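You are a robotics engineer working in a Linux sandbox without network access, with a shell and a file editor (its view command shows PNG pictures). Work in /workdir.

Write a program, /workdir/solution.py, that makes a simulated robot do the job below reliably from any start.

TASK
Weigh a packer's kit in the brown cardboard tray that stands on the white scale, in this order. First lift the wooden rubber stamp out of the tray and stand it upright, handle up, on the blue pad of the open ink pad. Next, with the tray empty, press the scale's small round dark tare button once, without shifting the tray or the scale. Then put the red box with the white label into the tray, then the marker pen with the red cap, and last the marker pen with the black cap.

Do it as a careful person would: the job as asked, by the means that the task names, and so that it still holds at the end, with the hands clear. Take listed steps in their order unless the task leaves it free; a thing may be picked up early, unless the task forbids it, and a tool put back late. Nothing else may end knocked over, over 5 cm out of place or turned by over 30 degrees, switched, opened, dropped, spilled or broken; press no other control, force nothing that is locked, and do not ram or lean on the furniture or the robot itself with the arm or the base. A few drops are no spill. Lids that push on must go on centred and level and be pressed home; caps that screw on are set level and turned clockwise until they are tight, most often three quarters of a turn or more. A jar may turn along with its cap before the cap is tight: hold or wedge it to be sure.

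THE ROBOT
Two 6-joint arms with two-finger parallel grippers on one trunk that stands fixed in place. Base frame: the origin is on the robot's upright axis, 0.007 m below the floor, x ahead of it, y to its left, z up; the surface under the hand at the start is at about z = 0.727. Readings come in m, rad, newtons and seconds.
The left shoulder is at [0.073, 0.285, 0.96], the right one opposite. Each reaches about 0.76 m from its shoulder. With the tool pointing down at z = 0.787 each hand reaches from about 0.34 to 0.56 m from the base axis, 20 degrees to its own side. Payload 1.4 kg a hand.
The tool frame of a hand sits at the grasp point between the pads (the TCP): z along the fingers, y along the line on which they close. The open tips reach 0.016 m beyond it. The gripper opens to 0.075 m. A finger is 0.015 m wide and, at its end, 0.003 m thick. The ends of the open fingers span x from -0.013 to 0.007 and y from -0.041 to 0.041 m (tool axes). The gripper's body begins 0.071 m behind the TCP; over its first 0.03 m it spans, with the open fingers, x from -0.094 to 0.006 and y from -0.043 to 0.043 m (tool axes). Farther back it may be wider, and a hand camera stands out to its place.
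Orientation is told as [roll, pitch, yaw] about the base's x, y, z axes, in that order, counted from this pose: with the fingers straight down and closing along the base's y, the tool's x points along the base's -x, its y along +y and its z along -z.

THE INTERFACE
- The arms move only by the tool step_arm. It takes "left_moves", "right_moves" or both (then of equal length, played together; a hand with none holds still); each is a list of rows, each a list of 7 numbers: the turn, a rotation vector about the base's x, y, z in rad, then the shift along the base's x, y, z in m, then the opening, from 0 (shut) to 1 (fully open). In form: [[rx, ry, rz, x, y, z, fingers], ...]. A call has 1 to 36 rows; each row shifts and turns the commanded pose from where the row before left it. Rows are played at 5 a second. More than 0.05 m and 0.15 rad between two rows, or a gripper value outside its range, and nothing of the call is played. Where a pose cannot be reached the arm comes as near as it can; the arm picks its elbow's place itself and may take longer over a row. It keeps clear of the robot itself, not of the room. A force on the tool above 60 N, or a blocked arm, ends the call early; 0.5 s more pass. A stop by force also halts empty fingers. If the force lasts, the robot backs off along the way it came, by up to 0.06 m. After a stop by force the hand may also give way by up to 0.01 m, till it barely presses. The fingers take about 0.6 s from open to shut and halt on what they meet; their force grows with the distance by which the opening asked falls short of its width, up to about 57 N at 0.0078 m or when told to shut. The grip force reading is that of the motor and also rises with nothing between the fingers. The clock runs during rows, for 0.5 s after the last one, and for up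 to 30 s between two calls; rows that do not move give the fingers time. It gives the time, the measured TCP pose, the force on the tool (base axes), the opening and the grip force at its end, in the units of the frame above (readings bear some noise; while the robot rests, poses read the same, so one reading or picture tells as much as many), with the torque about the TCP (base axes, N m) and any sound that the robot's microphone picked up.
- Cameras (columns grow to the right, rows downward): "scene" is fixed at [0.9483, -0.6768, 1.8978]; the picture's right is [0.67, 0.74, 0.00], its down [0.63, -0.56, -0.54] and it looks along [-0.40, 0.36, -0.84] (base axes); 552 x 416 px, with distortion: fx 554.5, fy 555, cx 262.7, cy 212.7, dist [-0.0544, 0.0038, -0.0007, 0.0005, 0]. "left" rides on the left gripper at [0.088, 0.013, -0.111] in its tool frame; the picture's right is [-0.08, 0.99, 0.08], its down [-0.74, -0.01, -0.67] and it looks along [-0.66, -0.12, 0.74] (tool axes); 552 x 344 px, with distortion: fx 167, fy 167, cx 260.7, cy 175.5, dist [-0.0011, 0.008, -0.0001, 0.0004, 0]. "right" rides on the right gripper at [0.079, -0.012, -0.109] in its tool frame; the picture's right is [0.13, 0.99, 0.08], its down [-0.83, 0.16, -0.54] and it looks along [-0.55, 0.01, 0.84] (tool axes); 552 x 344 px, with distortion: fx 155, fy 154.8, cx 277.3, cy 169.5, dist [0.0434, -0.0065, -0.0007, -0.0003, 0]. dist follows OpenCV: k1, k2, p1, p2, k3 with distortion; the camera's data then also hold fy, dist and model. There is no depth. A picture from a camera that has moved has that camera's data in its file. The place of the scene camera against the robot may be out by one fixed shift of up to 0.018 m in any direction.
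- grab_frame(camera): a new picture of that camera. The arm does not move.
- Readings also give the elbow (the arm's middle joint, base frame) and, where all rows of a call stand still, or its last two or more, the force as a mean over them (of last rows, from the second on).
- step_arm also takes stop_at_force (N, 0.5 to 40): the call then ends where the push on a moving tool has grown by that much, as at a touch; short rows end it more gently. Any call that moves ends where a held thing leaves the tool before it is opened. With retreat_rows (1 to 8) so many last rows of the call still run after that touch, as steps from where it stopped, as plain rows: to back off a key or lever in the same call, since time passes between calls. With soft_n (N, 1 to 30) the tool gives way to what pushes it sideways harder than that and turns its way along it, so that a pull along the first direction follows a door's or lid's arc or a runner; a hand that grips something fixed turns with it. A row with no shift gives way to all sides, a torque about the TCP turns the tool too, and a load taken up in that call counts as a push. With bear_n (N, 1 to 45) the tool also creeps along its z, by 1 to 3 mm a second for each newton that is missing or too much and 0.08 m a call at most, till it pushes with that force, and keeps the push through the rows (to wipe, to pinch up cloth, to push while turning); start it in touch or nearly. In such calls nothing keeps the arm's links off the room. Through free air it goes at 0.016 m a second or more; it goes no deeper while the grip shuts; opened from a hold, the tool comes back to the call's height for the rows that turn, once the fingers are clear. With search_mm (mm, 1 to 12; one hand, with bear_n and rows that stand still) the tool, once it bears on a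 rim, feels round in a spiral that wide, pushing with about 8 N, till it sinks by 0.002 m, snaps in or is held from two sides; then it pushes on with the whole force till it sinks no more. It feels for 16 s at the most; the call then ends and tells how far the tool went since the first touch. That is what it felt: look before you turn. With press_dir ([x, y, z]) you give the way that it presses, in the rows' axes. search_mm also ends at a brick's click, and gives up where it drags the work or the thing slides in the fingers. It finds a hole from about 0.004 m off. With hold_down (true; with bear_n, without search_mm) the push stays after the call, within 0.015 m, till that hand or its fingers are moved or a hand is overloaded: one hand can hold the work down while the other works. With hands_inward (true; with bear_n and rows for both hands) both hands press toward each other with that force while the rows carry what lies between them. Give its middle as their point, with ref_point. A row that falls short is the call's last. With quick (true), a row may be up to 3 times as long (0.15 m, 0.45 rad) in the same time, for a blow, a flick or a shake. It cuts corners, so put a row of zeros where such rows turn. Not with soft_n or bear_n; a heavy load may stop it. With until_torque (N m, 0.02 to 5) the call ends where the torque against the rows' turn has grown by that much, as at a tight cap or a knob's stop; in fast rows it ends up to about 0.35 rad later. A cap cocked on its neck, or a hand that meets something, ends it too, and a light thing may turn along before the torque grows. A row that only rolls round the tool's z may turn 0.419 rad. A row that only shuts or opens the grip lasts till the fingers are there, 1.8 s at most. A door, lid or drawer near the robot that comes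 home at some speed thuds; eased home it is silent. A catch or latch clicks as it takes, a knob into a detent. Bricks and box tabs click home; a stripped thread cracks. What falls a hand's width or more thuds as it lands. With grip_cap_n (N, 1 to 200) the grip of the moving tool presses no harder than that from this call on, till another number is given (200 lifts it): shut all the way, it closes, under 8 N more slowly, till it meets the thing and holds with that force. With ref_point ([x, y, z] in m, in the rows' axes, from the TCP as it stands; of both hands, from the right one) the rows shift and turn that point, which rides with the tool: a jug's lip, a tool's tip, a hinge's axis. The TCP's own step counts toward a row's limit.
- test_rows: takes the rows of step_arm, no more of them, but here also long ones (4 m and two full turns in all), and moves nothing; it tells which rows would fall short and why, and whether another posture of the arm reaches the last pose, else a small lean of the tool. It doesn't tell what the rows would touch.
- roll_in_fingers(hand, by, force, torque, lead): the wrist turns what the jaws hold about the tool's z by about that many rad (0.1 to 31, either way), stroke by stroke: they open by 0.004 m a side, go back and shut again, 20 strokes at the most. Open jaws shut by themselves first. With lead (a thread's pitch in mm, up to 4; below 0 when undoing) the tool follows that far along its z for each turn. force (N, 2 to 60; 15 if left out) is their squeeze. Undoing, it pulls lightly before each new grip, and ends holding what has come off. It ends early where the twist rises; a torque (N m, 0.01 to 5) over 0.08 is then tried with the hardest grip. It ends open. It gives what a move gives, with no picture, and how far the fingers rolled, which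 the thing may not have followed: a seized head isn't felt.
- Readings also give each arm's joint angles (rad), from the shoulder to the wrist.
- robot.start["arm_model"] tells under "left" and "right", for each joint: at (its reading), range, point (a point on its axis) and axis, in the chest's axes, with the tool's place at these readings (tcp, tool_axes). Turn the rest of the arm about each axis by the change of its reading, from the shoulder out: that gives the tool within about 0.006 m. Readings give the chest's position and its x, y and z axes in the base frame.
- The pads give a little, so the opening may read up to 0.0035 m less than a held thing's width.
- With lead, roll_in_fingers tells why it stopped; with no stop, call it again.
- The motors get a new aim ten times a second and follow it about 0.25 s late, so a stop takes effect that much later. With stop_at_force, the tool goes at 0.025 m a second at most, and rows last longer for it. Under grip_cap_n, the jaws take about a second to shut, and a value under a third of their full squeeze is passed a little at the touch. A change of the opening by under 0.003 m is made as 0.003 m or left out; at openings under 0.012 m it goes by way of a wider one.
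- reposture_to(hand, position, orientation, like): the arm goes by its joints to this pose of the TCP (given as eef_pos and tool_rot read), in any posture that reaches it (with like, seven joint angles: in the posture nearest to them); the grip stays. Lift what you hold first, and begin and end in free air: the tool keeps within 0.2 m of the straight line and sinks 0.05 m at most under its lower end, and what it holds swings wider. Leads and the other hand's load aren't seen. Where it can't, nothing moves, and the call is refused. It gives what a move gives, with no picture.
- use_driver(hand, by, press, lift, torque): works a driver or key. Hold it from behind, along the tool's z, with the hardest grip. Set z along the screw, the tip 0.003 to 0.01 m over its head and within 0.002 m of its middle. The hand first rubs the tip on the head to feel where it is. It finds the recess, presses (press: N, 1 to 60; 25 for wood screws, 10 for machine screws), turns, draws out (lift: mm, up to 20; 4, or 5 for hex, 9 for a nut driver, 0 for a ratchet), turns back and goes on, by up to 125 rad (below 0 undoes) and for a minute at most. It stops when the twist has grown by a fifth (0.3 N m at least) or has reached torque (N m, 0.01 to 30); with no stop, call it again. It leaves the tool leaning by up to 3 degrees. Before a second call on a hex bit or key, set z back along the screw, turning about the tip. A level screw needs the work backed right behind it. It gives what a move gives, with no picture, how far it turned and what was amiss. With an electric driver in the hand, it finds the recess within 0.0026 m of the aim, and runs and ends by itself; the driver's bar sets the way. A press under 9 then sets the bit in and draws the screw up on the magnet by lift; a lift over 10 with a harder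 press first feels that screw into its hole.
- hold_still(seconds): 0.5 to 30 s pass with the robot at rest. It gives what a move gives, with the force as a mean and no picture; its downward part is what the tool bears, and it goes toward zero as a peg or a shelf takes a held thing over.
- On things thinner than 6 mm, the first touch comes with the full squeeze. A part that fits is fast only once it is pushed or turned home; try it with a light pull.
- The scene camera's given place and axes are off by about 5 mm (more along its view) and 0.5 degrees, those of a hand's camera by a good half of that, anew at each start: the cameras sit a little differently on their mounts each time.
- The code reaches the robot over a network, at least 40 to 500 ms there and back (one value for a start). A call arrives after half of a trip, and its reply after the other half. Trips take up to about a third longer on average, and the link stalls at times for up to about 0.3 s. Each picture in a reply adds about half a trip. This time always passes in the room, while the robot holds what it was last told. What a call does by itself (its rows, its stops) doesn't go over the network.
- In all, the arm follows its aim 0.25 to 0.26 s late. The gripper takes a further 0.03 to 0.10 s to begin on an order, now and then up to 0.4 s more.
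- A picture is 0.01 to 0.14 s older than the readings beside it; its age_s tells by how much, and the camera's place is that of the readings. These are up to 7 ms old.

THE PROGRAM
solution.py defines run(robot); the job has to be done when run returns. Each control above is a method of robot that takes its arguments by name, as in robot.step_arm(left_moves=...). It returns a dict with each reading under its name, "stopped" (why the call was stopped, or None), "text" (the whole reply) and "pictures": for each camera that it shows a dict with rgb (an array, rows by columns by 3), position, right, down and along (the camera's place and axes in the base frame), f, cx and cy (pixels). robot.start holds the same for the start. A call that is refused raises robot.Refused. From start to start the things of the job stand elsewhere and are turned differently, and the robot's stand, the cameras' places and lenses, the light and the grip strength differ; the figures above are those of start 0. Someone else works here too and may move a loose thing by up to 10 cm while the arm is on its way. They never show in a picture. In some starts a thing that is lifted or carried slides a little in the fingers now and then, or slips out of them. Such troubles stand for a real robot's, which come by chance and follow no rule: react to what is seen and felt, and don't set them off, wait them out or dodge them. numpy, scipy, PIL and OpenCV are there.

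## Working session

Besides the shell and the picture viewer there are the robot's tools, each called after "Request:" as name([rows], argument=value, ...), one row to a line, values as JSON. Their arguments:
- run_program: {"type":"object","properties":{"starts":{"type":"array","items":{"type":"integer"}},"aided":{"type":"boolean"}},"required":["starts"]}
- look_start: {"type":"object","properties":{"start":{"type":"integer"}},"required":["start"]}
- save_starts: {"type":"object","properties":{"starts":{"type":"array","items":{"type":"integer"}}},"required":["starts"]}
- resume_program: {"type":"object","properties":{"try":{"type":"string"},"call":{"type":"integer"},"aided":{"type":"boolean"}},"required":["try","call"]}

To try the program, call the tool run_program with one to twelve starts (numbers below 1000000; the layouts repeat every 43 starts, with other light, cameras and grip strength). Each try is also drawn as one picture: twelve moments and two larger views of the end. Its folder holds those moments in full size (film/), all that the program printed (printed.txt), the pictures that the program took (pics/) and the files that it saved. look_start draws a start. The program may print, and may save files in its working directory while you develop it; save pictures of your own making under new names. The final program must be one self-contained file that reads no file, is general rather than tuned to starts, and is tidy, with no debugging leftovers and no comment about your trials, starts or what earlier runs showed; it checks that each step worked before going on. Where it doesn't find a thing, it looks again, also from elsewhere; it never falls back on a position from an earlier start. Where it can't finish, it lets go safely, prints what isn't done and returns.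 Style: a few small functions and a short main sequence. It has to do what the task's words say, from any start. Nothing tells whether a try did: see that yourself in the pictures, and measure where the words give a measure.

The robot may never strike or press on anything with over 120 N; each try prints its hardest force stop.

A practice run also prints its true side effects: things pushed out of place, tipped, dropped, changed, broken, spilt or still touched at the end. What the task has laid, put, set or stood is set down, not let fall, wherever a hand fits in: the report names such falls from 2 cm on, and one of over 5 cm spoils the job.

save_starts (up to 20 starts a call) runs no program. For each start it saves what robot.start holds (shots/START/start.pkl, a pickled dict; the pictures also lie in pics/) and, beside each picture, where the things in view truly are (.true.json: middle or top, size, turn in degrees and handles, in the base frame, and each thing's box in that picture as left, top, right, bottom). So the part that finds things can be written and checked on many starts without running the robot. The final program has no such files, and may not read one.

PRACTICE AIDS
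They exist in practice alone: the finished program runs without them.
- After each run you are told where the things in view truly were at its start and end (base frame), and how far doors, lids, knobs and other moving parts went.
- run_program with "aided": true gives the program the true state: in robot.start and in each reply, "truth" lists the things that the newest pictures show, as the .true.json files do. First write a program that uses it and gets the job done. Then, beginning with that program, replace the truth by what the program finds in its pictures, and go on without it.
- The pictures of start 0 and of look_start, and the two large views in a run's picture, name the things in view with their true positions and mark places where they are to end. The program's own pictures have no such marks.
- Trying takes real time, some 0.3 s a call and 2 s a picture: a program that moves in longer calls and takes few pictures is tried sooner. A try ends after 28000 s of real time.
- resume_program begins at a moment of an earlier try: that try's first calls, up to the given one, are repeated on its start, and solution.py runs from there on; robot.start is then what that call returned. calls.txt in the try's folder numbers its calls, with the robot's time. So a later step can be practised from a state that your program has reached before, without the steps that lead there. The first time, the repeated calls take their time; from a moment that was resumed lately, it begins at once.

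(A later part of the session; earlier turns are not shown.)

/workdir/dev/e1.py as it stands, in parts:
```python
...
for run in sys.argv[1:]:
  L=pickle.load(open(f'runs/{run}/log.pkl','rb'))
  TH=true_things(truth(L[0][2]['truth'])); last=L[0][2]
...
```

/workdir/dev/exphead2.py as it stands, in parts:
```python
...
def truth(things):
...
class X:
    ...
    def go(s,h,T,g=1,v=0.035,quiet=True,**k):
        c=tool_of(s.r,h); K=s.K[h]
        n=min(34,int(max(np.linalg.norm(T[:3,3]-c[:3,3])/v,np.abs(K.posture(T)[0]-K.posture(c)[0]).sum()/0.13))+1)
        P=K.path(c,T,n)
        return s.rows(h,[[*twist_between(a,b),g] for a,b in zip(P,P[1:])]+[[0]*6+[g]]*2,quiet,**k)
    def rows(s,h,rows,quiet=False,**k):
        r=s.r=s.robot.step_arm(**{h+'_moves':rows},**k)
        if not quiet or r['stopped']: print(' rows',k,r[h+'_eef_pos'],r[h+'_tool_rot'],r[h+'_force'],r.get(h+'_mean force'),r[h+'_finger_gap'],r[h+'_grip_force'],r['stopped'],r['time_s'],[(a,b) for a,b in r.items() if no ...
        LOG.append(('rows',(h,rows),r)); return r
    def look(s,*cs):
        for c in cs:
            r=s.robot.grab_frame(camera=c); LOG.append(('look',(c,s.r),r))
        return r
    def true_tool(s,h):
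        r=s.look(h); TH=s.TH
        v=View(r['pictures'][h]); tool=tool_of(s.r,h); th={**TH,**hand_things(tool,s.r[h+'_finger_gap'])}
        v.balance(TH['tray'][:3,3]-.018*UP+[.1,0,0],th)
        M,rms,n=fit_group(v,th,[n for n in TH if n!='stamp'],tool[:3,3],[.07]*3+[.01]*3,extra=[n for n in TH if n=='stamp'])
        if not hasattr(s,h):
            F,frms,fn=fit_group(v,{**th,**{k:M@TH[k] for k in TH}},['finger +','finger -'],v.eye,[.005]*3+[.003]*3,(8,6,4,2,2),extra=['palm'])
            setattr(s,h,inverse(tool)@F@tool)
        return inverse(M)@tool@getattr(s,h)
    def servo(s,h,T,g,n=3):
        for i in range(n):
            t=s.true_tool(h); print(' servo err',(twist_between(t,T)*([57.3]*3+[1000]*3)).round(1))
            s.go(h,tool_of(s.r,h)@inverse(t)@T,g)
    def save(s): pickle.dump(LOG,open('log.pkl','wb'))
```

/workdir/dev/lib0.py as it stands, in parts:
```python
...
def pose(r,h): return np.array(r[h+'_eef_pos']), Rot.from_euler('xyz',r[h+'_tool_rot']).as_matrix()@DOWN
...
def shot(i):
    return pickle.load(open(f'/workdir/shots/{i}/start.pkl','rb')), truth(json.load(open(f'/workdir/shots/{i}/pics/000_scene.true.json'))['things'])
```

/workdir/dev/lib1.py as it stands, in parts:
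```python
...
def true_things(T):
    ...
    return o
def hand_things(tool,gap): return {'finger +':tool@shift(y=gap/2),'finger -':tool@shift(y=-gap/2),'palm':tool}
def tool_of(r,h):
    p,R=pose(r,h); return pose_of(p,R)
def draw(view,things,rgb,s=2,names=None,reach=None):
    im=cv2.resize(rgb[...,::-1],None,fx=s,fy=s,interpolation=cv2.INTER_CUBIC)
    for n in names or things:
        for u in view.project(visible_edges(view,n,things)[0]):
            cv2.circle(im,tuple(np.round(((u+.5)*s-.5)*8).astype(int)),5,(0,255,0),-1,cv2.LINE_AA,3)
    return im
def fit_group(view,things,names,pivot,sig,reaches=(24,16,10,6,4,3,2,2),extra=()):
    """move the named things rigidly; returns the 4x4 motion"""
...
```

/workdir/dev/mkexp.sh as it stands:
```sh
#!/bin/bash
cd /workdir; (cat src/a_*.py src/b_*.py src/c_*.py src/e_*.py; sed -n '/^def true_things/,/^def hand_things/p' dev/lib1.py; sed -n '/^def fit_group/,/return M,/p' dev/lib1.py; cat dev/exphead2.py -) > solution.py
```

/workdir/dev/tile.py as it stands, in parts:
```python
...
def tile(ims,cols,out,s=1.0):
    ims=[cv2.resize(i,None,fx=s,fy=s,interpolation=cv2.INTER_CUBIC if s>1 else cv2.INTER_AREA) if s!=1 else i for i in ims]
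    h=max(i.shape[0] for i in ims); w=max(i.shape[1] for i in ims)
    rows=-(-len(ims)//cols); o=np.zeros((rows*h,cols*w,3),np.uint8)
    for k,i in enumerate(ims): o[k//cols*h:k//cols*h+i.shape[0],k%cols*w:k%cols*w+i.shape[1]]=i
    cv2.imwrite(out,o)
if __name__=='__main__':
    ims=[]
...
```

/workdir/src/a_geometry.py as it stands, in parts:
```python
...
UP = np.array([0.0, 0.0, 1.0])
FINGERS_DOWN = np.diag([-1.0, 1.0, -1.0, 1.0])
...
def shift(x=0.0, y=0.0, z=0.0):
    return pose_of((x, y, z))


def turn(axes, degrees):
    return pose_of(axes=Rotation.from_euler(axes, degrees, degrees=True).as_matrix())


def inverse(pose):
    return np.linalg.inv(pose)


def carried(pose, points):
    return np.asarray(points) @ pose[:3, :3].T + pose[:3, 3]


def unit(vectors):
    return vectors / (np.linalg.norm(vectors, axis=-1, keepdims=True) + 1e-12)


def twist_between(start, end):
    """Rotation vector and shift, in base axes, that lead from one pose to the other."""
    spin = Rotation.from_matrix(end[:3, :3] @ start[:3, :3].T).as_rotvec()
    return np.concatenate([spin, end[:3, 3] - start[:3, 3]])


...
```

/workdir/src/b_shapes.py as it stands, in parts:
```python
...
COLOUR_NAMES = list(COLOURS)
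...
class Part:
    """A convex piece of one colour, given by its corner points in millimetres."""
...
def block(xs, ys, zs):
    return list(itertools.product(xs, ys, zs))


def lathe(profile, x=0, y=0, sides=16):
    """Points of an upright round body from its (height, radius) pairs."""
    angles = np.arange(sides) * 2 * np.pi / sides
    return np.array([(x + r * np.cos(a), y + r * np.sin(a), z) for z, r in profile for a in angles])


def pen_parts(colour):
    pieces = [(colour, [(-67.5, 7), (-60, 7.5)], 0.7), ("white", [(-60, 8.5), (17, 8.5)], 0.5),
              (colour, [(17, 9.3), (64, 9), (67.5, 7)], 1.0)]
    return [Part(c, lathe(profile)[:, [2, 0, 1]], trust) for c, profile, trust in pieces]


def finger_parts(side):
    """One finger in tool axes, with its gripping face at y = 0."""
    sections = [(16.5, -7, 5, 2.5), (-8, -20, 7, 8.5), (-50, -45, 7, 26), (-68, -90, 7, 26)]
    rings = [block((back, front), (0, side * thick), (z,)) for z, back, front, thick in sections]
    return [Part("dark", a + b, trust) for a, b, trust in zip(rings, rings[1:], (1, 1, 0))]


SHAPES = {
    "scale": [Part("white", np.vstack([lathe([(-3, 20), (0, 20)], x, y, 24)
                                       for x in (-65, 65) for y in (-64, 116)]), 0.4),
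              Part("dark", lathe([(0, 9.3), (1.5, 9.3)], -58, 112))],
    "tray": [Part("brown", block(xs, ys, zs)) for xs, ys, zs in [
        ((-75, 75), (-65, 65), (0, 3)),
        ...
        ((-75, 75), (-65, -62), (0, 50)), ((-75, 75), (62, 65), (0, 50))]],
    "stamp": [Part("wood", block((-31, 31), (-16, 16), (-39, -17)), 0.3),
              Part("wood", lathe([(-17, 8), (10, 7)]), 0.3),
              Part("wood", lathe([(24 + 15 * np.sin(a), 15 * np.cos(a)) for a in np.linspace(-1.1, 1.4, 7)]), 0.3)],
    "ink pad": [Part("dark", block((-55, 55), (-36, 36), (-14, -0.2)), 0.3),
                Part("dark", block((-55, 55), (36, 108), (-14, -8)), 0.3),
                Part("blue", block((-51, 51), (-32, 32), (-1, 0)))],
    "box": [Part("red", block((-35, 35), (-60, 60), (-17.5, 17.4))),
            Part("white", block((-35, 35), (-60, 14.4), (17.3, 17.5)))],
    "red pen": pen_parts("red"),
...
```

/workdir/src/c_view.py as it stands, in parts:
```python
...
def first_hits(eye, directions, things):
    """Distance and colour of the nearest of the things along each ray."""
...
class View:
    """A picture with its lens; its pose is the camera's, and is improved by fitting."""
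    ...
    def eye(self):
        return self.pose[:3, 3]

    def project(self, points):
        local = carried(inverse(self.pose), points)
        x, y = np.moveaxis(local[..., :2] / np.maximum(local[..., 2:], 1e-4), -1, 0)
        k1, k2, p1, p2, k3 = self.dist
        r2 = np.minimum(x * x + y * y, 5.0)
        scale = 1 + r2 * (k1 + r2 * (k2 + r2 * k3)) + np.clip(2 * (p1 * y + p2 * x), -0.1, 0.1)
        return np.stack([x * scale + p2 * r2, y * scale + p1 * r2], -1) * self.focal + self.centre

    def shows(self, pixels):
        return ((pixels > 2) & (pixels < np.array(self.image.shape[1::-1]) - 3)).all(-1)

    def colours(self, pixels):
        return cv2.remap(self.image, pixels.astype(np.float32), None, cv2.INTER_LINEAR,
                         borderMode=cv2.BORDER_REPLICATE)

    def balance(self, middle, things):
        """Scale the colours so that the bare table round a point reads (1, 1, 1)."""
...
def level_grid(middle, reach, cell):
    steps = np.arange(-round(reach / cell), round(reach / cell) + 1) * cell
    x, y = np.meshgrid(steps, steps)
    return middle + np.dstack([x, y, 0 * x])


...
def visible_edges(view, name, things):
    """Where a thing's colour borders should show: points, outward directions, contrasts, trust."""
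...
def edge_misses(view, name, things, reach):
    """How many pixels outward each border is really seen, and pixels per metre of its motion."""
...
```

```bash
cd /workdir; cat > dev/calib.py <<'E'
from lib1 import *
def data(runs,shots=()):
    D=[]
    for run in runs:
        L=pickle.load(open(f'runs/{run}/log.pkl','rb')); T=truth(L[0][2]['truth']); last=L[0][2]
        for k,a,r in L:
            if k!='look': last=r; continue
            c=a if isinstance(a,str) else a[0]
            if c=='scene': continue
            T2=truth(r['truth'])
            if 'box' in T2: T['box']=T2['box']
            D.append((r['pictures'][c],tool_of(last,c),last[c+'_finger_gap'],true_things(T),run+c))
    for i in shots:
        s,T=shot(i)
        for c in ('left','right'): D.append((s['pictures'][c],tool_of(s,c),s[c+'_finger_gap'],true_things(T),f'{i}{c}'))
    out=[]
    for pic,tool,gap,TH,key in D:
        v=View(pic); H=hand_things(tool,gap); th={**TH,**H}
        v.balance(TH['tray'][:3,3]-.018*UP+[.1,0,0],th)
        M,rms,n=fit_group(v,th,[n for n in TH if n!='stamp'],tool[:3,3],[.07]*3+[.01]*3,extra=['stamp'])
        th.update({k:M@TH[k] for k in TH})
        F,_,_=fit_group(v,th,['finger +','finger -'],v.eye,[.003]*3+[.003]*3,(8,6,4,2,2),extra=['palm'])
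        th.update({k:F@H[k] for k in H})
        out.append(dict(v=v,th=th,rgb=pic['rgb'],tool=tool,gap=gap,H=H,M=M,F=F,key=key,rms=rms))
    return out
def shape_jac(build,x,name,pose,pts,g):
    raw=[np.array(p,float)/1000 for c,p,t in build(x,name)]
    dr=[[ (np.array(p,float)/1000-r) for (c,p,t),r in zip(build(x+e,name),raw)] for e in np.eye(len(x))]
    V=np.vstack(raw); dV=np.stack([np.vstack(d) for d in dr],-1); pid=np.repeat(range(len(raw)),[len(r) for r in raw])
    loc=carried(inverse(pose),pts); gl=g@pose[:3,:3]; J=np.zeros((len(pts),len(x)))
    for i,(p,n) in enumerate(zip(loc,gl)):
        idx=np.flatnonzero(abs((V-p)@unit(n))<2e-6)
        for a,b in itertools.combinations(idx,2):
            if pid[a]!=pid[b]: continue
            e=V[b]-V[a]; t=(p-V[a])@e/(e@e+1e-18)
            if -1e-6<=t<=1+1e-6 and np.linalg.norm(V[a]+t*e-p)<2e-6: J[i]=n@((1-t)*dV[a]+t*dV[b]); break
    return J
def calibrate(D,build,x0,names,labels,sig,iters=4,maxd=.3,psig=3.):
    x=np.array(x0,float)
    for it in range(iters):
        for n in names: SHAPES[n]=[Part(*a) for a in build(x,n)]
        A=np.eye(len(x))/psig**2; b=-(x-x0)/psig**2; rs=[]; tws=[]
        for d in D:
            v=d['v']; th=dict(d['th']); fing='finger +' in names
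            for grp in ([names] if fing or 'tray' in names else [[n] for n in names]):
                if fing: th.update(d['H'])
                if np.linalg.norm(th[grp[0]][:3,3]-v.eye)>maxd or len(visible_edges(v,grp[0],th)[0])<25: continue
                piv=v.eye if fing else th[grp[0]][:3,3]
                M,rms,n=fit_group(v,th,grp,piv,sig,(8,5,3,2) if fing else (4,3,2),extra=['palm'] if fing else [])
                for n in grp+(['palm'] if fing else []): th[n]=M@th[n]
                tw=twist_between(shift(*piv),M@shift(*piv)); rs.append(rms); tws.append((inverse(d['tool'])@M@d['tool'])[:3,3] if fing else tw[3:]@th[grp[0]][:3,:3])
                E=[edge_misses(v,n,th,3) for n in grp]
                Js=np.vstack([shape_jac(build,x,n,th[n],e[0],e[1]) for n,e in zip(grp,E)])
                p,g,m,w=(np.concatenate(c) for c in zip(*E)); w=w/(1+(m/.8)**2)
                Jp=np.hstack([np.cross(p-piv-tw[3:],g),g]); Pi=np.diag(1/np.array(sig)**2)
                Hpp=np.linalg.inv((Jp.T*w)@Jp+Pi); Hsp=(Js.T*w)@Jp
                A+=(Js.T*w)@Js-Hsp@Hpp@Hsp.T; b+=(Js.T*w)@m-Hsp@Hpp@((Jp.T*w)@m-Pi@tw)
                d['fit']=th
        x=x+np.linalg.solve(A,b)
    print(names,len(rs),'rms %.3f'%np.mean(rs),'mean',(np.mean(tws,0)*1000).round(2),'sd',(np.std(tws,0)*1000).round(2)); print('   ',' '.join(f'{l}={a:.1f}' for l,a in zip(labels.split(),x)))
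    for n in names: SHAPES[n]=[Part(*a) for a in build(x,n)]
    return x
if __name__=='__main__':
    D=data(['004_start0','005_start19','006_start1','006_start7','006_start16'],range(60))
    pickle.dump([{k:(v if k!='v' else vars(v)) for k,v in d.items()} for d in D],open('dev/D.pkl','wb'))
    tw=np.array([twist_between(d['tool'],inverse(d['M'])@d['F']@d['tool']) for d in D])*([57.3]*3+[1000]*3)
    print(np.percentile(tw[-120:],[0,5,25,50,75,95,100],axis=0).round(1)); print(np.percentile(tw[:-120],[0,5,25,50,75,95,100],axis=0).round(1)); print(np.percentile([d['rms'] for d in D],[50,90,100]))
E
time python3 dev/calib.py
cat > dev/calib2.py <<'E'
from calib import *
D=pickle.load(open('dev/D.pkl','rb'))
for d in D: v=View.__new__(View); v.__dict__.update(d['v']); d['v']=v
E
cat > dev/calib3.py <<'E'
from calib2 import *
sig=[.002,.002,.01,.002,.002,.0003]
calibrate(D,lambda x,n:[('red',block((-x[0],x[0]),(-x[1],x[1]),(-17.5,x[2]-.1)),1),('white',block((-x[0],x[0]),(-x[1],x[3]),(x[2]-.2,x[2])),1)],[35,60,17.5,14.4],['box'],'hx hy top label',sig)
calibrate(D,lambda x,n:[('dark',block((-x[0],x[0]),(-x[1],x[1]),(-14,-.2)),.3),('dark',block((-x[2],x[2]),(36,x[3]),(-14,x[4])),.3),('blue',block((-x[5],x[5]),(-x[6],x[6]),(-1,0)),1)],[55,36,55,108,-8,51,32],['ink pad'],'hx hy lx ly lz bx by',sig)
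def tr(x,n):
    a,b,h=x[:3]
    if n=='tray': return [('brown',block(*q),1) for q in [((-a,a),(-b,b),(0,3)),((-a,-a+3),(-b,b),(0,h)),((a-3,a),(-b,b),(0,h)),((-a,a),(-b,-b+3),(0,h)),((-a,a),(b-3,b),(0,h))]]
    r=x[6]
    return [('white',np.vstack([lathe([(x[7],r),(0,r)],u,w,24) for u in (-x[3]+r,x[3]-r) for w in (x[4]+r,x[5]-r)]),.4),('dark',lathe([(0,x[8]),(1.5,x[8])],x[9],x[10]),1)]
calibrate(D,tr,[75,65,50,85,-84,136,20,-3,9.3,-58,112],['tray','scale'],'a b h sx y0 y1 r th br bx by',sig)
def pen(x,n):
    c='red' if n=='red pen' else 'dark'
    return [(k,lathe(p)[:,[2,0,1]],t) for k,p,t in [(c,[(x[0],x[1]),(x[2],x[1])],.7),('white',[(x[2],x[3]),(x[4],x[3])],.5),(c,[(x[4],x[5]),(x[7]-3.5,x[6]),(x[7],x[8])],1)]]
for n in ('red pen','black pen'): calibrate(D,pen,[-67.5,7.5,-60,8.5,17,9.3,9,67.5,7],[n],'x0 r0 x1 rb x2 rc rc2 x3 r3',sig)
def st(x,n):
    return [('wood',block((-x[0],x[0]),(-x[1],x[1]),(x[2],x[3])),1),('wood',lathe([(x[3],x[4]),(10,x[5])]),1),('wood',lathe([(x[6]+x[7]*np.sin(a),x[8]*np.cos(a)) for a in np.linspace(-1.1,1.4,7)]),1)]
calibrate(D,st,[31,16,-35,-17,8,7,24,15,15],['stamp'],'hx hy z0 z1 r0 r1 zc rz r',sig)
def fg(x,n):
    s=1 if n=='finger +' else -1
    sec=[(x[0],x[1],x[2],x[3]),(x[4],x[5],x[6],x[7]),(-50,x[8],x[9],x[10]),(-68,-90,7,26)]
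    rings=[block((b,f),(0,s*t),(z,)) for z,b,f,t in sec]
    return [('dark',a+b,t) for a,b,t in zip(rings,rings[1:],(1,1,0))]
calibrate(D,fg,[16.5,-7,5,2.5,-8,-20,7,8.5,-45,7,26],['finger +','finger -'],'z0 b0 f0 t0 z1 b1 f1 t1 b2 f2 t2',[.003]*3+[.002]*3,iters=5)
ims=[]
for d in [D[i] for i in (6,10,27,30,45,80)]:
    u=d['v'].project(d['tool'][:3,3]).astype(int); im=draw(d['v'],d['fit'],d['rgb'],3)
    ims.append(im[max(0,u[1]-75)*3:(u[1]+70)*3,(u[0]-90)*3:(u[0]+90)*3])
tile(ims,3,'view/t.png')
E
time python3 dev/calib3.py
```

```text
[[ -5.2  -4.2  -5.3 -11.7 -13.3  -3.4]
 [ -2.8  -3.2  -3.3  -2.7  -9.5  -1.4]
 [ -1.3  -1.5  -1.6  -0.3  -3.5   0.8]
 [ -0.4  -0.1  -0.3   1.2  -1.3   1.8]
 [  0.5   0.9   1.9   3.    0.8   3. ]
 [  2.4   2.6   4.6   5.    5.1   5.6]
 [  4.    4.4   6.3  10.4  49.8  37. ]]
[[ -3.5  -2.7  -5.  -11.5 -15.7  -3.2]
 [ -2.4  -2.1  -4.8  -8.1  -9.7  -1.1]
 [ -1.   -0.1  -1.6  -1.2  -4.    0.4]
 [  0.1   0.5  -0.2   0.8  -0.6   2.5]
 [  1.3   1.3   1.6   3.4   2.5   4.7]
 [  2.5   2.4   4.2   5.8   6.9   8.1]
 [  3.    5.8   5.6   8.8   9.9  10.5]]
[0.3112 0.3736 0.6281]
['box'] 19 rms 0.166 mean [0.13 0.07 0.03] sd [0.77 0.33 0.24]
    hx=35.1 hy=60.1 top=16.6 label=14.7
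['ink pad'] 30 rms 0.315 mean [-0.15 -0.18 -0.01] sd [0.92 0.71 0.17]
    hx=54.8 hy=36.1 lx=54.8 ly=108.5 lz=-6.7 bx=50.3 by=31.4
['tray', 'scale'] 26 rms 0.237 mean [0.05 0.25 0.02] sd [0.22 0.58 0.15]
    a=74.8 b=64.8 h=50.0 sx=84.8 y0=-84.1 y1=135.7 r=20.1 th=-5.8 br=9.0 bx=-55.7 by=112.3
['red pen'] 7 rms 0.301 mean [ 0.13 -0.1   0.01] sd [0.55 0.09 0.05]
    x0=-67.4 r0=8.2 x1=-60.2 rb=8.4 x2=18.4 rc=9.5 rc2=9.7 x3=66.8 r3=6.9
['black pen'] 7 rms 0.369 mean [0.05 0.29 0.  ] sd [0.28 0.7  0.08]
    x0=-67.6 r0=8.3 x1=-59.5 rb=8.6 x2=17.9 rc=9.3 rc2=9.8 x3=67.5 r3=6.5
['stamp'] 22 rms 0.458 mean [-1.12 -0.07 -0.03] sd [1.52 1.25 0.06]
    hx=29.1 hy=13.9 z0=-32.1 z1=-16.8 r0=7.9 r1=10.1 zc=23.8 rz=14.7 r=16.2
['finger +', 'finger -'] 183 rms 0.201 mean [-0.   -0.25 -0.03] sd [2.41 1.89 2.6 ]
    z0=14.2 b0=-5.7 f0=6.9 t0=2.6 z1=-13.3 b1=-25.8 f1=8.3 t1=6.3 b2=-47.8 f2=8.5 t2=21.2
real	0m29.067s
user	0m34.106s
sys	0m1.374s

real	0m40.853s
user	0m47.324s
sys	0m0.599s
```

View /workdir/view/t.png

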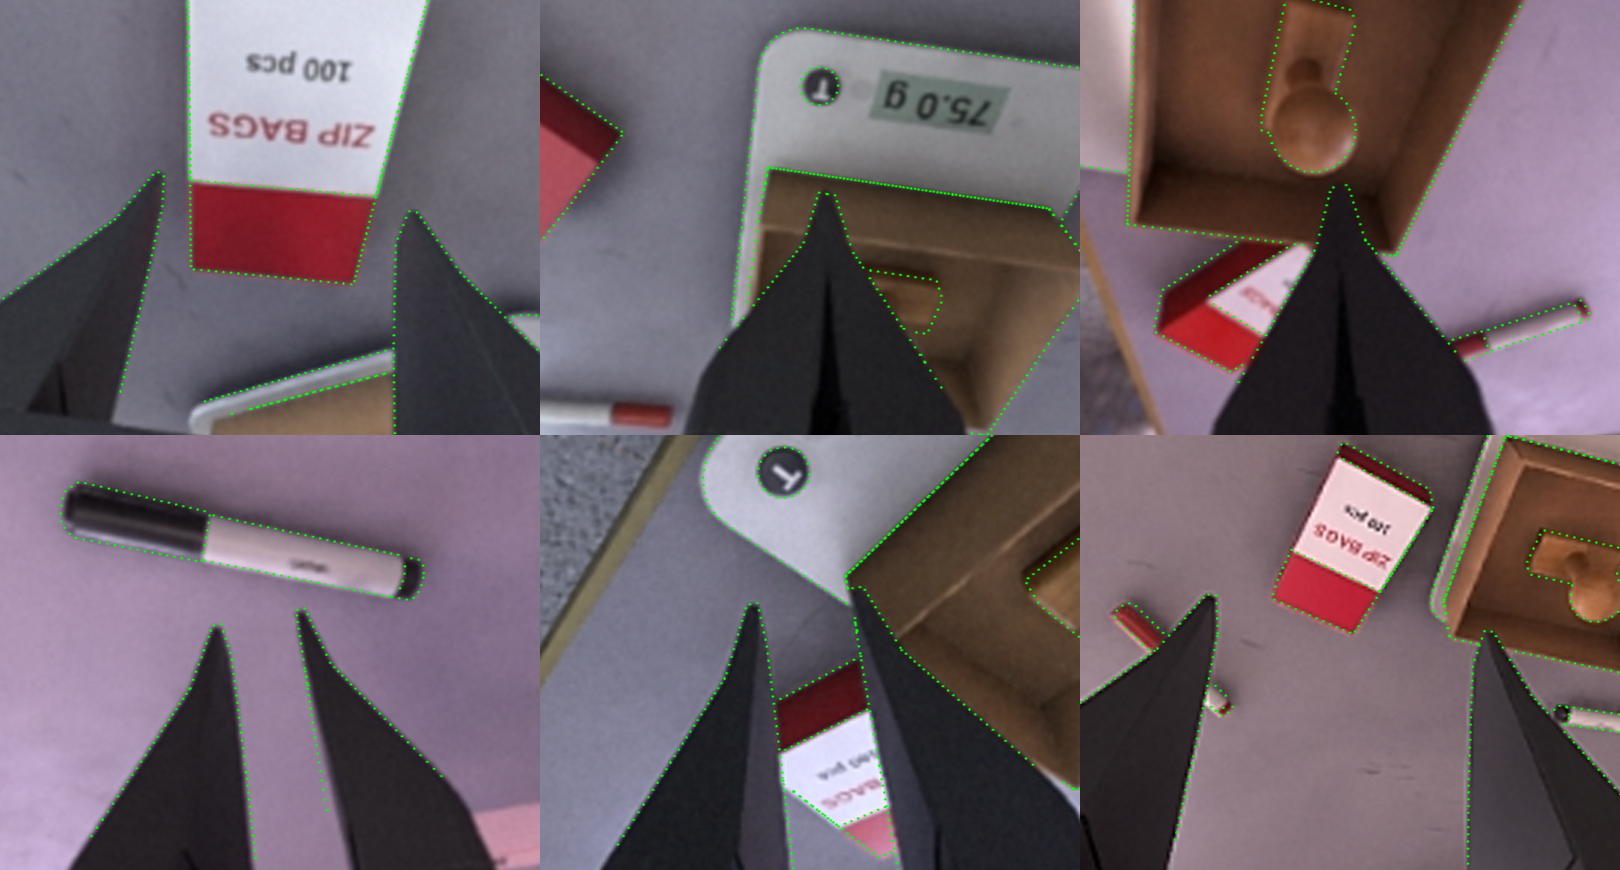

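```bash
cd /workdir; cat > dev/calib4.py <<'E'
from calib2 import *
def fg(x,n):
    s=1 if n=='finger +' else -1
    sec=[(x[0],x[1],x[2],x[11],x[3]),(x[4],x[5],x[6],x[12],x[7]),(-50,x[8],x[9],x[13],x[10]),(-68,-90,7,2,26)]
    rings=[block((b,f),(s*i,s*t),(z,)) for z,b,f,i,t in sec]
    return [('dark',a+b,t) for a,b,t in zip(rings,rings[1:],(1,1,0))]
calibrate(D,fg,[15,-6,6,2.5,-13,-25,7,6.5,-47,8,22,0,.5,2],['finger +','finger -'],'z0 b0 f0 t0 z1 b1 f1 t1 b2 f2 t2 i0 i1 i2',[.003]*3+[.0025]*3,iters=6)
for key in sorted(set(d['key'] for d in D[:-120])):
    print(key,' '.join('%d:%s'%(d['gap']*1000,((inverse(d['tool'])@d['fit']['palm'])[:3,3]*1000).round(1)) for d in D if d['key']==key)[:230])
# colours
C={}
for d in D:
    v=d['v']; th=d['th']
    for n in ('tray','scale','box','red pen','black pen','ink pad','stamp','finger +'):
        g=level_grid(th[n][:3,3],.15,.002); dep,col=first_hits(v.eye,unit(g.reshape(-1,3)-v.eye),th); d2,_=first_hits(v.eye,unit(g.reshape(-1,3)-v.eye),{n:th[n]})
        col=np.where(dep==d2,col,0).reshape(g.shape[:2]); u=v.project(g); im=v.colours(u)
        for c in set(col.ravel())-{0}:
            m=(cv2.erode((col==c).astype(np.uint8),np.ones((3,3)))>0)&v.shows(u)
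            if m.sum()>20 and np.linalg.norm(th[n][:3,3]-v.eye)<.45: C.setdefault((n,COLOUR_NAMES[c]),[]).append(np.median(im[m],0))
for k,a in C.items():
    a=np.array(a); l=np.log(a)
    f=lambda q:np.percentile(q,[0,5,50,95,100]).round(2)
    print(k,len(a),np.median(a,0).round(2),'lum',f(a.mean(1)),'r/g',f(l[:,0]-l[:,1]),'g/b',f(l[:,1]-l[:,2]))
E
python3 dev/calib4.py
```

```text
['finger +', 'finger -'] 183 rms 0.171 mean [-0.03 -0.26  0.02] sd [2.48 1.89 2.79]
    z0=12.8 b0=-4.5 f0=7.8 t0=2.1 z1=-13.3 b1=-26.8 f1=8.0 t1=6.5 b2=-58.7 f2=8.2 t2=21.6 i0=-0.5 i1=0.2 i2=2.6
004_start0left 74:[ 0.8 -2.  -2.3] 74:[ 0.8 -2.1 -2.1] 74:[ 0.8 -2.1 -2.1]
004_start0right 74:[-1.8  2.8 -2.3] 74:[-1.4  2.7 -2.1] 74:[-1.6  3.  -2. ] 74:[-1.9  2.4 -2.1] 74:[-1.9  2.6 -2. ] 74:[-1.5  2.7 -2.2] 74:[-1.6  2.6 -2.4] 74:[-1.5  2.6 -2.1] 74:[-1.5  2.6 -1.9] 74:[-1.8  2.7 -2. ] 0:[-2.5  2.8 -1.8]
005_start19left 74:[-2.4  0.3  1.5] 74:[-2.4  0.6  1.3] 74:[-1.8  0.5  0.9] 74:[-2.   0.3  1.6] 74:[-2.   0.5  1.7] 74:[-1.9  0.5  1.7] 0:[-1.4  0.7 -0.3] 0:[-1.4  0.7 -0.3] 0:[-1.7  0.5 -0.7] 0:[-1.5  0.7 -0.5] 0:[-1.5  0.8 -0.6] 0:[-1.4  0.4 -0
006_start16left 75:[ 4.   1.2 -1.2] 0:[1.2 1.4 1.1] 75:[ 3.9  1.2 -1. ] 22:[ 5.8  1.4 -3.9] 75:[ 3.8  1.4 -1.1] 0:[1.2 1.2 0.6] 0:[1.9 1.1 0.8]
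006_start16right 22:[ 0.3  3.2 -0.8] 75:[-2.5  3.4  3.3] 75:[-2.5  3.   3.3] 22:[ 0.1  3.1 -0.7] 0:[-0.8  3.4 -0. ] 74:[-2.5  3.4  2.8]Traceback (most recent call last):
  File "/workdir/dev/calib4.py", line 9, in <module>
    print(key,' '.join('%d:%s'%(d['gap']*1000,((inverse(d['tool'])@d['fit']['palm'])[:3,3]*1000).round(1)) for d in D if d['key']==key)[:230])
              ~~~~~~~~^^^^^^^^^^^^^^^^^^^^^^^^^^^^^^^^^^^^^^^^^^^^^^^^^^^^^^^^^^^^^^^^^^^^^^^^^^^^^^^^^^^^^^^^^^^^^^^^^^^^^^^^^^^^^^^^^
  File "/workdir/dev/calib4.py", line 9, in <genexpr>
    print(key,' '.join('%d:%s'%(d['gap']*1000,((inverse(d['tool'])@d['fit']['palm'])[:3,3]*1000).round(1)) for d in D if d['key']==key)[:230])
                                                                   ~^^^^^^^
KeyError: 'fit'
```

```bash
cd /workdir; cat > dev/calib5.py <<'E'
from calib2 import *
def fg(x,n):
    s=1 if n=='finger +' else -1
    sec=[(x[0],x[1],x[2],x[11],x[3]),(x[4],x[5],x[6],x[12],x[7]),(-50,x[8],x[9],x[13],x[10]),(-68,-90,7,2,26)]
    rings=[block((b,f),(s*i,s*t),(z,)) for z,b,f,i,t in sec]
    return [('dark',a+b,t) for a,b,t in zip(rings,rings[1:],(1,1,0))]
N=['finger +','finger -']
for n in N: SHAPES[n]=[Part(*a) for a in fg([12.8,-4.5,7.8,2.1,-13.3,-26.8,8,6.5,-58.7,8.2,21.6,-.5,.2,2.6],n)]
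R=[]
for d in D[-120:]:
    v=d['v']; th={**d['th'],**d['H']}
    M,rms,_=fit_group(v,th,N,v.eye,[.003]*3+[.0025]*3,(8,5,3,2,2),extra=['palm'])
    th.update({k:M@d['H'][k] for k in d['H']})
    p,g,m,w=(np.concatenate(c) for c in zip(*[edge_misses(v,n,th,3) for n in N])); w=w/(1+(m/.5)**2)
    t=(inverse(d['tool'])@th['palm'])[:3,3]*1000
    J=np.column_stack([g@d['tool'][:3,:3]/1000,np.ones(len(g))]); s=np.linalg.solve((J.T*w)@J,(J.T*w)@m)
    s0=np.linalg.solve((J[:,:3].T*w)@J[:,:3],(J[:,:3].T*w)@m)
    R.append([*t,*(t+s0),*(t+s[:3]),s[3],v.focal[0],*carried(inverse(d['tool']),v.eye)*1000])
R=np.array(R); print(R.mean(0).round(2)); print(R.std(0).round(2)); print(np.corrcoef(R.T).round(2)[[0,1,2,6,7,8]])
C={}
for d in D:
    v=d['v']; th=d['th']
    for n in ('tray','scale','box','red pen','black pen','ink pad','stamp','finger +'):
        if np.linalg.norm(th[n][:3,3]-v.eye)>.45: continue
        g=level_grid(th[n][:3,3],.15,.0025); dep,col=first_hits(v.eye,unit(g.reshape(-1,3)-v.eye),th); d2,_=first_hits(v.eye,unit(g.reshape(-1,3)-v.eye),{n:th[n]})
        col=np.where(dep==d2,col,0).reshape(g.shape[:2]); u=v.project(g); im=v.colours(u)
        for c in set(col.ravel())-{0}:
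            m=(cv2.erode((col==c).astype(np.uint8),np.ones((3,3)))>0)&v.shows(u)
            if m.sum()>15: C.setdefault((n,COLOUR_NAMES[c]),[]).append(np.median(im[m],0))
for k,a in C.items():
    a=np.array(a); l=np.log(a)
    f=lambda q:np.percentile(q,[0,5,50,95,100]).round(2)
    print(k,len(a),np.median(a,0).round(2),'lum',f(a.mean(1)),'r/g',f(l[:,0]-l[:,1]),'g/b',f(l[:,1]-l[:,2]))
E
python3 dev/calib5.py
```

```text
[  -0.04   -0.66    0.46   -0.05   -0.66    0.49   -0.03   -0.66    0.35    0.04  184.05   83.17    0.02 -108.12]
[ 2.66  1.79  2.9   2.69  1.79  3.01  2.69  1.79  2.97  0.08 19.88  3.41  7.68  1.93]
[[ 1.   -0.05 -0.61  1.   -0.05 -0.61  1.   -0.04 -0.62  0.08  0.13  0.28  0.34 -0.25]
 [-0.05  1.    0.09 -0.05  1.    0.1  -0.04  1.    0.08  0.18 -0.09 -0.16 -0.19  0.17]
 [-0.61  0.09  1.   -0.61  0.09  1.   -0.61  0.09  1.    0.15 -0.09 -0.32 -0.3   0.15]
 [ 1.   -0.04 -0.61  1.   -0.04 -0.61  1.   -0.04 -0.63  0.09  0.13  0.29  0.34 -0.25]
 [-0.04  1.    0.09 -0.05  1.    0.09 -0.04  1.    0.08  0.19 -0.09 -0.16 -0.19  0.17]
 [-0.62  0.08  1.   -0.63  0.08  1.   -0.63  0.08  1.    0.07 -0.09 -0.33 -0.31  0.16]]
('tray', 'brown') 101 [0.65 0.5  0.32] lum [0.29 0.36 0.49 0.67 0.91] r/g [0.19 0.23 0.28 0.33 0.37] g/b [0.28 0.31 0.43 0.51 0.58]
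('scale', 'white') 99 [1.18 1.2  1.07] lum [0.79 0.95 1.15 1.37 1.52] r/g [-0.08 -0.03 -0.01  0.01  0.04] g/b [0.05 0.07 0.1  0.14 0.16]
('scale', 'dark') 76 [0.62 0.62 0.6 ] lum [0.34 0.42 0.61 0.83 0.87] r/g [-0.08 -0.05 -0.01  0.02  0.09] g/b [-0.02  0.02  0.06  0.11  0.15]
('box', 'white') 78 [1.63 1.69 1.57] lum [1.25 1.35 1.63 1.92 2.13] r/g [-0.11 -0.08 -0.02  0.    0.02] g/b [0.03 0.04 0.06 0.11 0.13]
('box', 'red') 82 [1.3  0.5  0.55] lum [0.27 0.4  0.78 0.99 2.13] r/g [-0.08  0.71  0.95  1.55  1.59] g/b [-0.59 -0.38 -0.11  0.09  0.46]
('stamp', 'wood') 136 [0.75 0.57 0.35] lum [0.36 0.43 0.56 0.75 0.83] r/g [0.19 0.24 0.29 0.35 0.4 ] g/b [0.12 0.33 0.48 0.62 0.73]
('finger +', 'dark') 185 [0.35 0.35 0.35] lum [0.18 0.23 0.35 0.5  0.74] r/g [-0.12 -0.06 -0.03  0.03  0.05] g/b [-0.13 -0.03  0.01  0.06  0.08]
('red pen', 'white') 23 [1.33 1.34 1.26] lum [0.5  0.89 1.31 1.53 1.53] r/g [-0.07 -0.05 -0.01  0.01  0.01] g/b [0.01 0.03 0.07 0.1  0.11]
('ink pad', 'dark') 86 [0.47 0.47 0.45] lum [0.2  0.33 0.46 0.64 0.74] r/g [-0.46 -0.04 -0.    0.03  0.05] g/b [-0.55 -0.04  0.05  0.09  0.12]
('ink pad', 'blue') 82 [0.33 0.5  0.87] lum [0.41 0.45 0.56 0.74 0.83] r/g [-0.55 -0.53 -0.42 -0.24 -0.19] g/b [-0.72 -0.64 -0.55 -0.43 -0.3 ]
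('red pen', 'red') 22 [0.95 0.42 0.4 ] lum [0.32 0.35 0.58 0.91 1.07] r/g [-0.01  0.23  0.84  1.07  1.13] g/b [-0.11 -0.1   0.01  0.17  0.18]
('black pen', 'dark') 30 [0.29 0.29 0.29] lum [0.19 0.22 0.3  0.46 0.53] r/g [-0.04 -0.02  0.    0.05  0.06] g/b [-0.05 -0.03 -0.    0.04  0.04]
('black pen', 'white') 27 [1.31 1.32 1.23] lum [0.93 1.01 1.28 1.5  1.53] r/g [-0.05 -0.04 -0.02 -0.    0.01] g/b [0.05 0.05 0.07 0.11 0.11]
```

```bash
cd /workdir; sed -n '1,8p' dev/calib5.py > dev/calib6.py; cat >> dev/calib6.py <<'E'
def lin(d):
    v=d['v']; th={**d['th'],**d['H']}
    M,rms,_=fit_group(v,th,N,v.eye,[.0001]*3+[.0025]*3,(8,5,3,2,2),extra=['palm'])
    th.update({k:M@d['H'][k] for k in d['H']})
    E=[edge_misses(v,n,th,3) for n in N]; sg=np.repeat([.5,-.5],[len(e[0]) for e in E])
    p,g,m,w=(np.concatenate(c) for c in zip(*E)); w=w/(1+(m/.7)**2)
    t=(inverse(d['tool'])@th['palm'])[:3,3]*1000; G=g@d['tool'][:3,:3]/1000
    return G,G[:,1]*sg,m+G@t,w
for key in sorted(set(d['key'] for d in D[:-120])):
    DD=[d for d in D if d['key']==key]; gaps=sorted(set(round(d['gap']*100) for d in DD)); J=[];m=[];w=[]
    for d in DD:
        G,s,a,b=lin(d); J.append(np.column_stack([G]+[s*(round(d['gap']*100)==q) for q in gaps])); m.append(a); w.append(b)
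    J=np.vstack(J); m=np.concatenate(m); w=np.concatenate(w)
    print(key,gaps,np.linalg.solve((J.T*w)@J,(J.T*w)@m).round(2))
R=[]
for d in D[-120:]:
    G,s,m,w=lin(d); J=np.column_stack([G,s]); R.append(np.linalg.solve((J.T*w)@J,(J.T*w)@m))
R=np.array(R); print(R.mean(0),R.std(0),np.corrcoef(R.T).round(2),sep='\n')
E
python3 dev/calib6.py
```

```text
004_start0left [7] [-1.67 -2.43  1.38  2.25]
004_start0right [0, 7] [-0.69  2.62 -3.58 -0.61 -0.83]
005_start19left [0, 7] [-0.68  0.68 -0.8  -0.59 -1.27]
006_start16left [0, 2, 8] [ 5.69  1.42 -4.01 -0.87  0.27 -1.6 ]
006_start16right [0, 2, 7, 8] [-1.43  3.31  1.5  -0.39  0.59 -0.95 -0.94]
006_start1left [0, 2, 7, 8] [ 1.51 -2.42 -3.38 -0.83  1.    0.11 -0.04]
006_start1right [2, 8] [ 0.61 -1.06 -3.38  0.75 -0.95]
006_start7left [0, 2, 8] [ 2.53  0.32  0.13 -0.87  0.58 -0.85]
006_start7right [0, 2, 7] [ 4.79 -1.15 -7.48 -1.26 -0.45 -2.68]
[ 0.2572 -0.6655 -0.0184 -0.2897]
[2.8136 1.798  3.1011 0.8586]
[[ 1.    0.08 -0.66 -0.3 ]
 [ 0.08  1.   -0.09 -0.36]
 [-0.66 -0.09  1.    0.3 ]
 [-0.3  -0.36  0.3   1.  ]]
```

```bash
cd /workdir; python3 - <<'E'
import re
s=open('src/b_shapes.py').read()
s=s.replace('''    pieces = [(colour, [(-67.5, 7), (-60, 7.5)], 0.7), ("white", [(-60, 8.5), (17, 8.5)], 0.5),
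              (colour, [(17, 9.3), (64, 9), (67.5, 7)], 1.0)]''','''    pieces = [(colour, [(-67.5, 8), (-60, 8)], 0.7), ("white", [(-60, 8.5), (18, 8.5)], 0.5),
              (colour, [(18, 9.4), (64, 9.6), (67.3, 6.7)], 1.0)]''')
s=s.replace('''    sections = [(16.5, -7, 5, 2.5), (-8, -20, 7, 8.5), (-50, -45, 7, 26), (-68, -90, 7, 26)]
    rings = [block((back, front), (0, side * thick), (z,)) for z, back, front, thick in sections]''','''    sections = [(12.8, -4.5, -0.6, 2.0), (-13.3, -27, 0.1, 6.4), (-50, -59, 2.5, 21.5), (-68, -90, 2, 26)]
    rings = [block((back, 8), (side * inner, side * outer), (z,)) for z, back, inner, outer in sections]''')
s=s.replace('lathe([(-3, 20), (0, 20)]','lathe([(-6, 20), (0, 20)]').replace('lathe([(0, 9.3), (1.5, 9.3)], -58, 112)','lathe([(0, 9), (1.5, 9)], -56, 112)')
s=s.replace('(36, 108), (-14, -8)','(36, 108.5), (-14, -7)').replace('block((-51, 51), (-32, 32), (-1, 0))','block((-50.3, 50.3), (-31.4, 31.4), (-1, 0))')
s=s.replace('(-17.5, 17.4)','(-17.5, 16.9)').replace('(-60, 14.4), (17.3, 17.5)','(-60, 14.7), (16.8, 17)')
s=s.replace('block((-31, 31), (-16, 16), (-39, -17))','block((-31, 31), (-14, 14), (-33, -17))').replace('[(-17, 8), (10, 7)]','[(-17, 7.5), (10, 9)]').replace('(24 + 15 * np.sin(a), 15 * np.cos(a))','(23.5 + 15.5 * np.sin(a), 16 * np.cos(a))')
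open('src/b_shapes.py','w').write(s)
E
dev/mkexp.sh <<'E'
def run(robot):
    x=X(robot); TH=x.TH
    park={'left':shift(.27,.42,.97)@FINGERS_DOWN,'right':shift(.27,-.42,.97)@FINGERS_DOWN}
    def tr(*ns):
        T=truth(x.look('scene')['truth'])
        print('  TRUTH',[(n,T[n].get('centre'),T[n].get('yaw'),T[n].get('tilt'),T[n].get('now')) for n in ns if n in T])
    x.go('right',park['right'])
    h='left'; print('STAMP')
    G=shift(*TH['stamp'][:3,3])@shift(z=.019)@turn('z',-40)@FINGERS_DOWN@shift(x=.004)
    x.go(h,shift(z=.06)@G); x.servo(h,shift(z=.045)@G,1,2); x.servo(h,G,1,2)
    x.rows(h,[[0]*7]*3,grip_cap_n=20); x.look(h)
    x.rows(h,[[0,0,0,0,0,.015,0]]*5+[[0]*7]*2); x.look(h); tr('stamp')
    grasp=inverse(TH['stamp'])@G; TH.pop('stamp')
    P=max([TH['ink pad']@turn('z',a)@shift(z=.039)@grasp for a in (0,180)],key=x.K[h].room)
    x.go(h,shift(z=.08)@P,0,quiet=False); x.servo(h,shift(z=.015)@P,0,2); tr('stamp')
    for i in range(11): x.rows(h,[[0,0,0,0,0,-.002,0]]+[[0]*7]*2)
    x.rows(h,[[0]*6+[.8]]*3); x.rows(h,[[0,0,0,0,0,.02,.8]]*5); tr('stamp'); x.look(h)
    x.go(h,park[h])
    h='right'; print('BUTTON')
    B=shift(*carried(TH['scale'],[-.056,.112,.002+.016]))@turn('z',-40)@FINGERS_DOWN
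    x.go(h,shift(z=.12)@B,0,grip_cap_n=20); x.go(h,shift(z=.04)@B,0); x.servo(h,shift(z=.02)@B,0,1); x.servo(h,shift(z=.01)@B,0,2)
    for i in range(12):
        r=x.rows(h,[[0,0,0,0,0,-.002,0]]+[[0]*7]*2); print('   ',truth(r['truth']).get('button',{}).get('now'),((x.true_tool(h)-B)[:3,3]*1000).round(1))
        if i==11: print(r['text'][-300:])
    x.rows(h,[[0,0,0,0,0,.02,0]]*5); x.look(h)
    print('WALL')
    TR=TH['tray']
    for z in (.025,.008):
        W=TR@shift(0,.03,z+.016)@turn('z',0)@FINGERS_DOWN
        x.go(h,shift(z=.08)@W,0); x.servo(h,W,0,2)
        x.rows(h,[[0,0,0,*(TR[:3,1]*.012),0]]+[[0]*7]*2,True)
        for i in range(10):
            r=x.rows(h,[[0,0,0,*(TR[:3,1]*.002),0]]+[[0]*7]*2,True); T=truth(r['truth']); TH['tray']=true_things(T)['tray']
            moved=(inverse(TR)@TH['tray'])[1,3]*1000
            print('   tool in tray',((inverse(TH['tray'])@x.true_tool(h))[:3,3]*1000).round(1),'moved %.1f'%moved)
            if moved>1.5: break
        TR=TH['tray']
        x.rows(h,[[0,0,0,*(TR[:3,1]*-.012),0]]+[[0,0,0,0,0,.02,0]]*5,True)
    print('BOX')
    G=max([TH['box']@turn('z',a)@shift(z=.0175-.002)@FINGERS_DOWN for a in (90,-90)],key=x.K[h].room)
    x.go(h,shift(z=.1)@G); x.go(h,shift(z=.05)@G); x.servo(h,shift(z=.028)@G,1,3); x.servo(h,G,1,2)
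    x.rows(h,[[0]*7]*3,grip_cap_n=12); x.rows(h,[[0,0,0,0,0,.015,0]]*3+[[0]*7]*2); x.look(h); tr('box')
    x.rows(h,[[0,0,0,0,0,-.005,0]]*14,stop_at_force=5); x.look(h); tr('box')
    x.rows(h,[[0]*6+[1]]*3); x.rows(h,[[0,0,0,0,0,.02,1]]*5)
    x.save()
E
```

```text
(no output)
```

Request:
run_program(starts=[16], aided=true)

```text
start 16: the program ran to its end; ended at 163 s after 140 calls; force stops 0; side effects: pack tray was pushed out of place; picture: runs/007_start16/film.png
truly, at the start (base frame, m): rubber stamp middle [0.395, -0.065, 0.776], turned 95.0 degrees; ink pad top [0.358, 0.127, 0.729], turned -7.0 degrees; packing scale tare button middle [0.288, -0.13, 0.734], slid to -0.0 (shut 0.0, open 0.002); sealed box of zip bags middle [0.25, -0.275, 0.732], turned -124.0 degrees; packing tray middle [0.395, -0.065, 0.758], turned 95.0 degrees; marker pen middle [0.57, -0.222, 0.724], turned -11.0 degrees; marker pen middle [0.556, 0.061, 0.724], turned -49.0 degrees; packing scale middle [0.369, -0.068, 0.724], turned -85.0 degrees; ink pad middle [0.363, 0.163, 0.723], turned -7.0 degrees
truly, at the end (base frame, m): rubber stamp middle [0.343, 0.135, 0.768], turned 171.0 degrees; ink pad top [0.341, 0.128, 0.729], turned -8.0 degrees; packing scale tare button middle [0.288, -0.13, 0.734], slid to -0.0 (shut 0.0, open 0.002); sealed box of zip bags middle [0.323, -0.242, 0.732], turned -123.0 degrees; packing tray middle [0.388, 0.033, 0.758], turned 79.0 degrees; marker pen middle [0.57, -0.222, 0.724], turned -11.0 degrees; marker pen middle [0.556, 0.061, 0.724], turned -49.0 degrees; packing scale middle [0.369, -0.068, 0.724], turned -85.0 degrees; ink pad middle [0.346, 0.164, 0.723], turned -8.0 degrees
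truly, parts that move: packing scale tare button slides from 0 (shut) to 2 (open) mm: -0 at the start, -0 to 2 on the way, -0 at the end
p_force: 0.9
right_joint angles: [0.506, 0.499, 0.0, 2.246, 0.37, 1.553, 1.197]
right_elbow: [0.188, -0.2288, 1.1921]
right joints allow a turn about the tool's z of: [0.698, -3.491]
chest position: [0.0, 0.0001, 0.9599]
chest axes: [[1.0, 0.0, 0.0001], [0.0, 1.0, 0.0], [-0.0001, 0.0, 1.0]]
 rows {} [0.2849, -0.1262, 0.8295] [0.012, 0.014, -0.689] [0.2, -0.1, -3.0] None 0.0 0.5 None 80.1 []
WALL
 servo err [ 10.1  -3.4   0.6 -17.7 -17.1 -99.6]
 servo err [-8.3  1.3 -0.   7.1 -3.3 10.5]
   tool in tray [-123.5   18.2   34.7] moved -3.6
   tool in tray [-123.2   19.9   34.8] moved -3.6
   tool in tray [-124.3   21.3   34.8] moved -3.6
   tool in tray [-124.1   23.5   35.1] moved -3.6
   tool in tray [-125.2   25.3   34.5] moved -3.6
   tool in tray [-126.3   26.7   35.4] moved -3.6
   tool in tray [-126.5   28.8   35.5] moved -3.6
   tool in tray [-127.6   31.1   35.5] moved -3.6
   tool in tray [-128.1   33.    36. ] moved -3.6
   tool in tray [-129.3   34.6   35.6] moved -3.6
 servo err [  1.2  -0.4   0.5  -7.9   9.3 -90.2]
 servo err [ -1.6   0.    0.1  -7.7 -12.3  -3.7]
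   tool in tray [13.8 34.9 23.2] moved -0.2
   tool in tray [11.9 35.9 22. ] moved -0.2
   tool in tray [15.  37.6 21.6] moved -0.2
   tool in tray [16.6 38.9 21.1] moved -0.2
   tool in tray [15.8 40.8 20.6] moved -0.2
   tool in tray [ 3.5 46.4 26.1] moved -0.2
   tool in tray [ 2.6 49.1 28.5] moved 1.7
BOX
 servo err [ 0.7  3.6  1.8 -2.2 -6.4 -9.4]
 servo err [ 4.4  1.7  1.2 -0.1 -9.2 -0.8]
 servo err [ -4.5  -5.4  -1.9   3.9  15.1 -17.2]
 servo err [ 13.1   3.7   2.   -4.9 -23.4 -36.9]
 servo err [-16.4  -2.4  -1.6  -5.8   6.8  -7.4]
 rows {'grip_cap_n': 12} [0.263, -0.2626, 0.7572] [0.312, 0.204, -0.545] [1.3, -0.1, 19.1] [1.0, -2.45, 19.09] 0.0196 8.8 None 153.7 []
 rows {} [0.2422, -0.2859, 0.7777] [0.145, 0.174, -0.548] [-1.0, 0.7, 0.2] [-0.37, 0.24, -2.03] 0.0 40.2 None 155.4 []
  TRUTH [('box', [0.309, -0.264, 0.732], -118.0, 0, None)]
 rows {'stop_at_force': 5} [0.2466, -0.2867, 0.7361] [0.145, 0.161, -0.543] [-0.8, -1.0, 0.8] None 0.0 39.7 None 158.5 [('right hand out of reach, approached as far as the arm can', "row 10 (row 10: the arm would meet the robot's body; short by 0.004 m and 0.0 rad)")]
  TRUTH [('box', [0.309, -0.264, 0.732], -118.0, 0, None)]
 rows {} [0.2445, -0.2869, 0.7352] [0.143, 0.164, -0.538] [-0.2, -0.3, 1.4] [-0.15, -0.2, 1.69] 0.0744 0.1 None 160.8 []
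 rows {} [0.2415, -0.2865, 0.8318] [0.14, 0.174, -0.539] [0.9, 0.5, -4.1] None 0.0744 0.0 None 162.6 []
```

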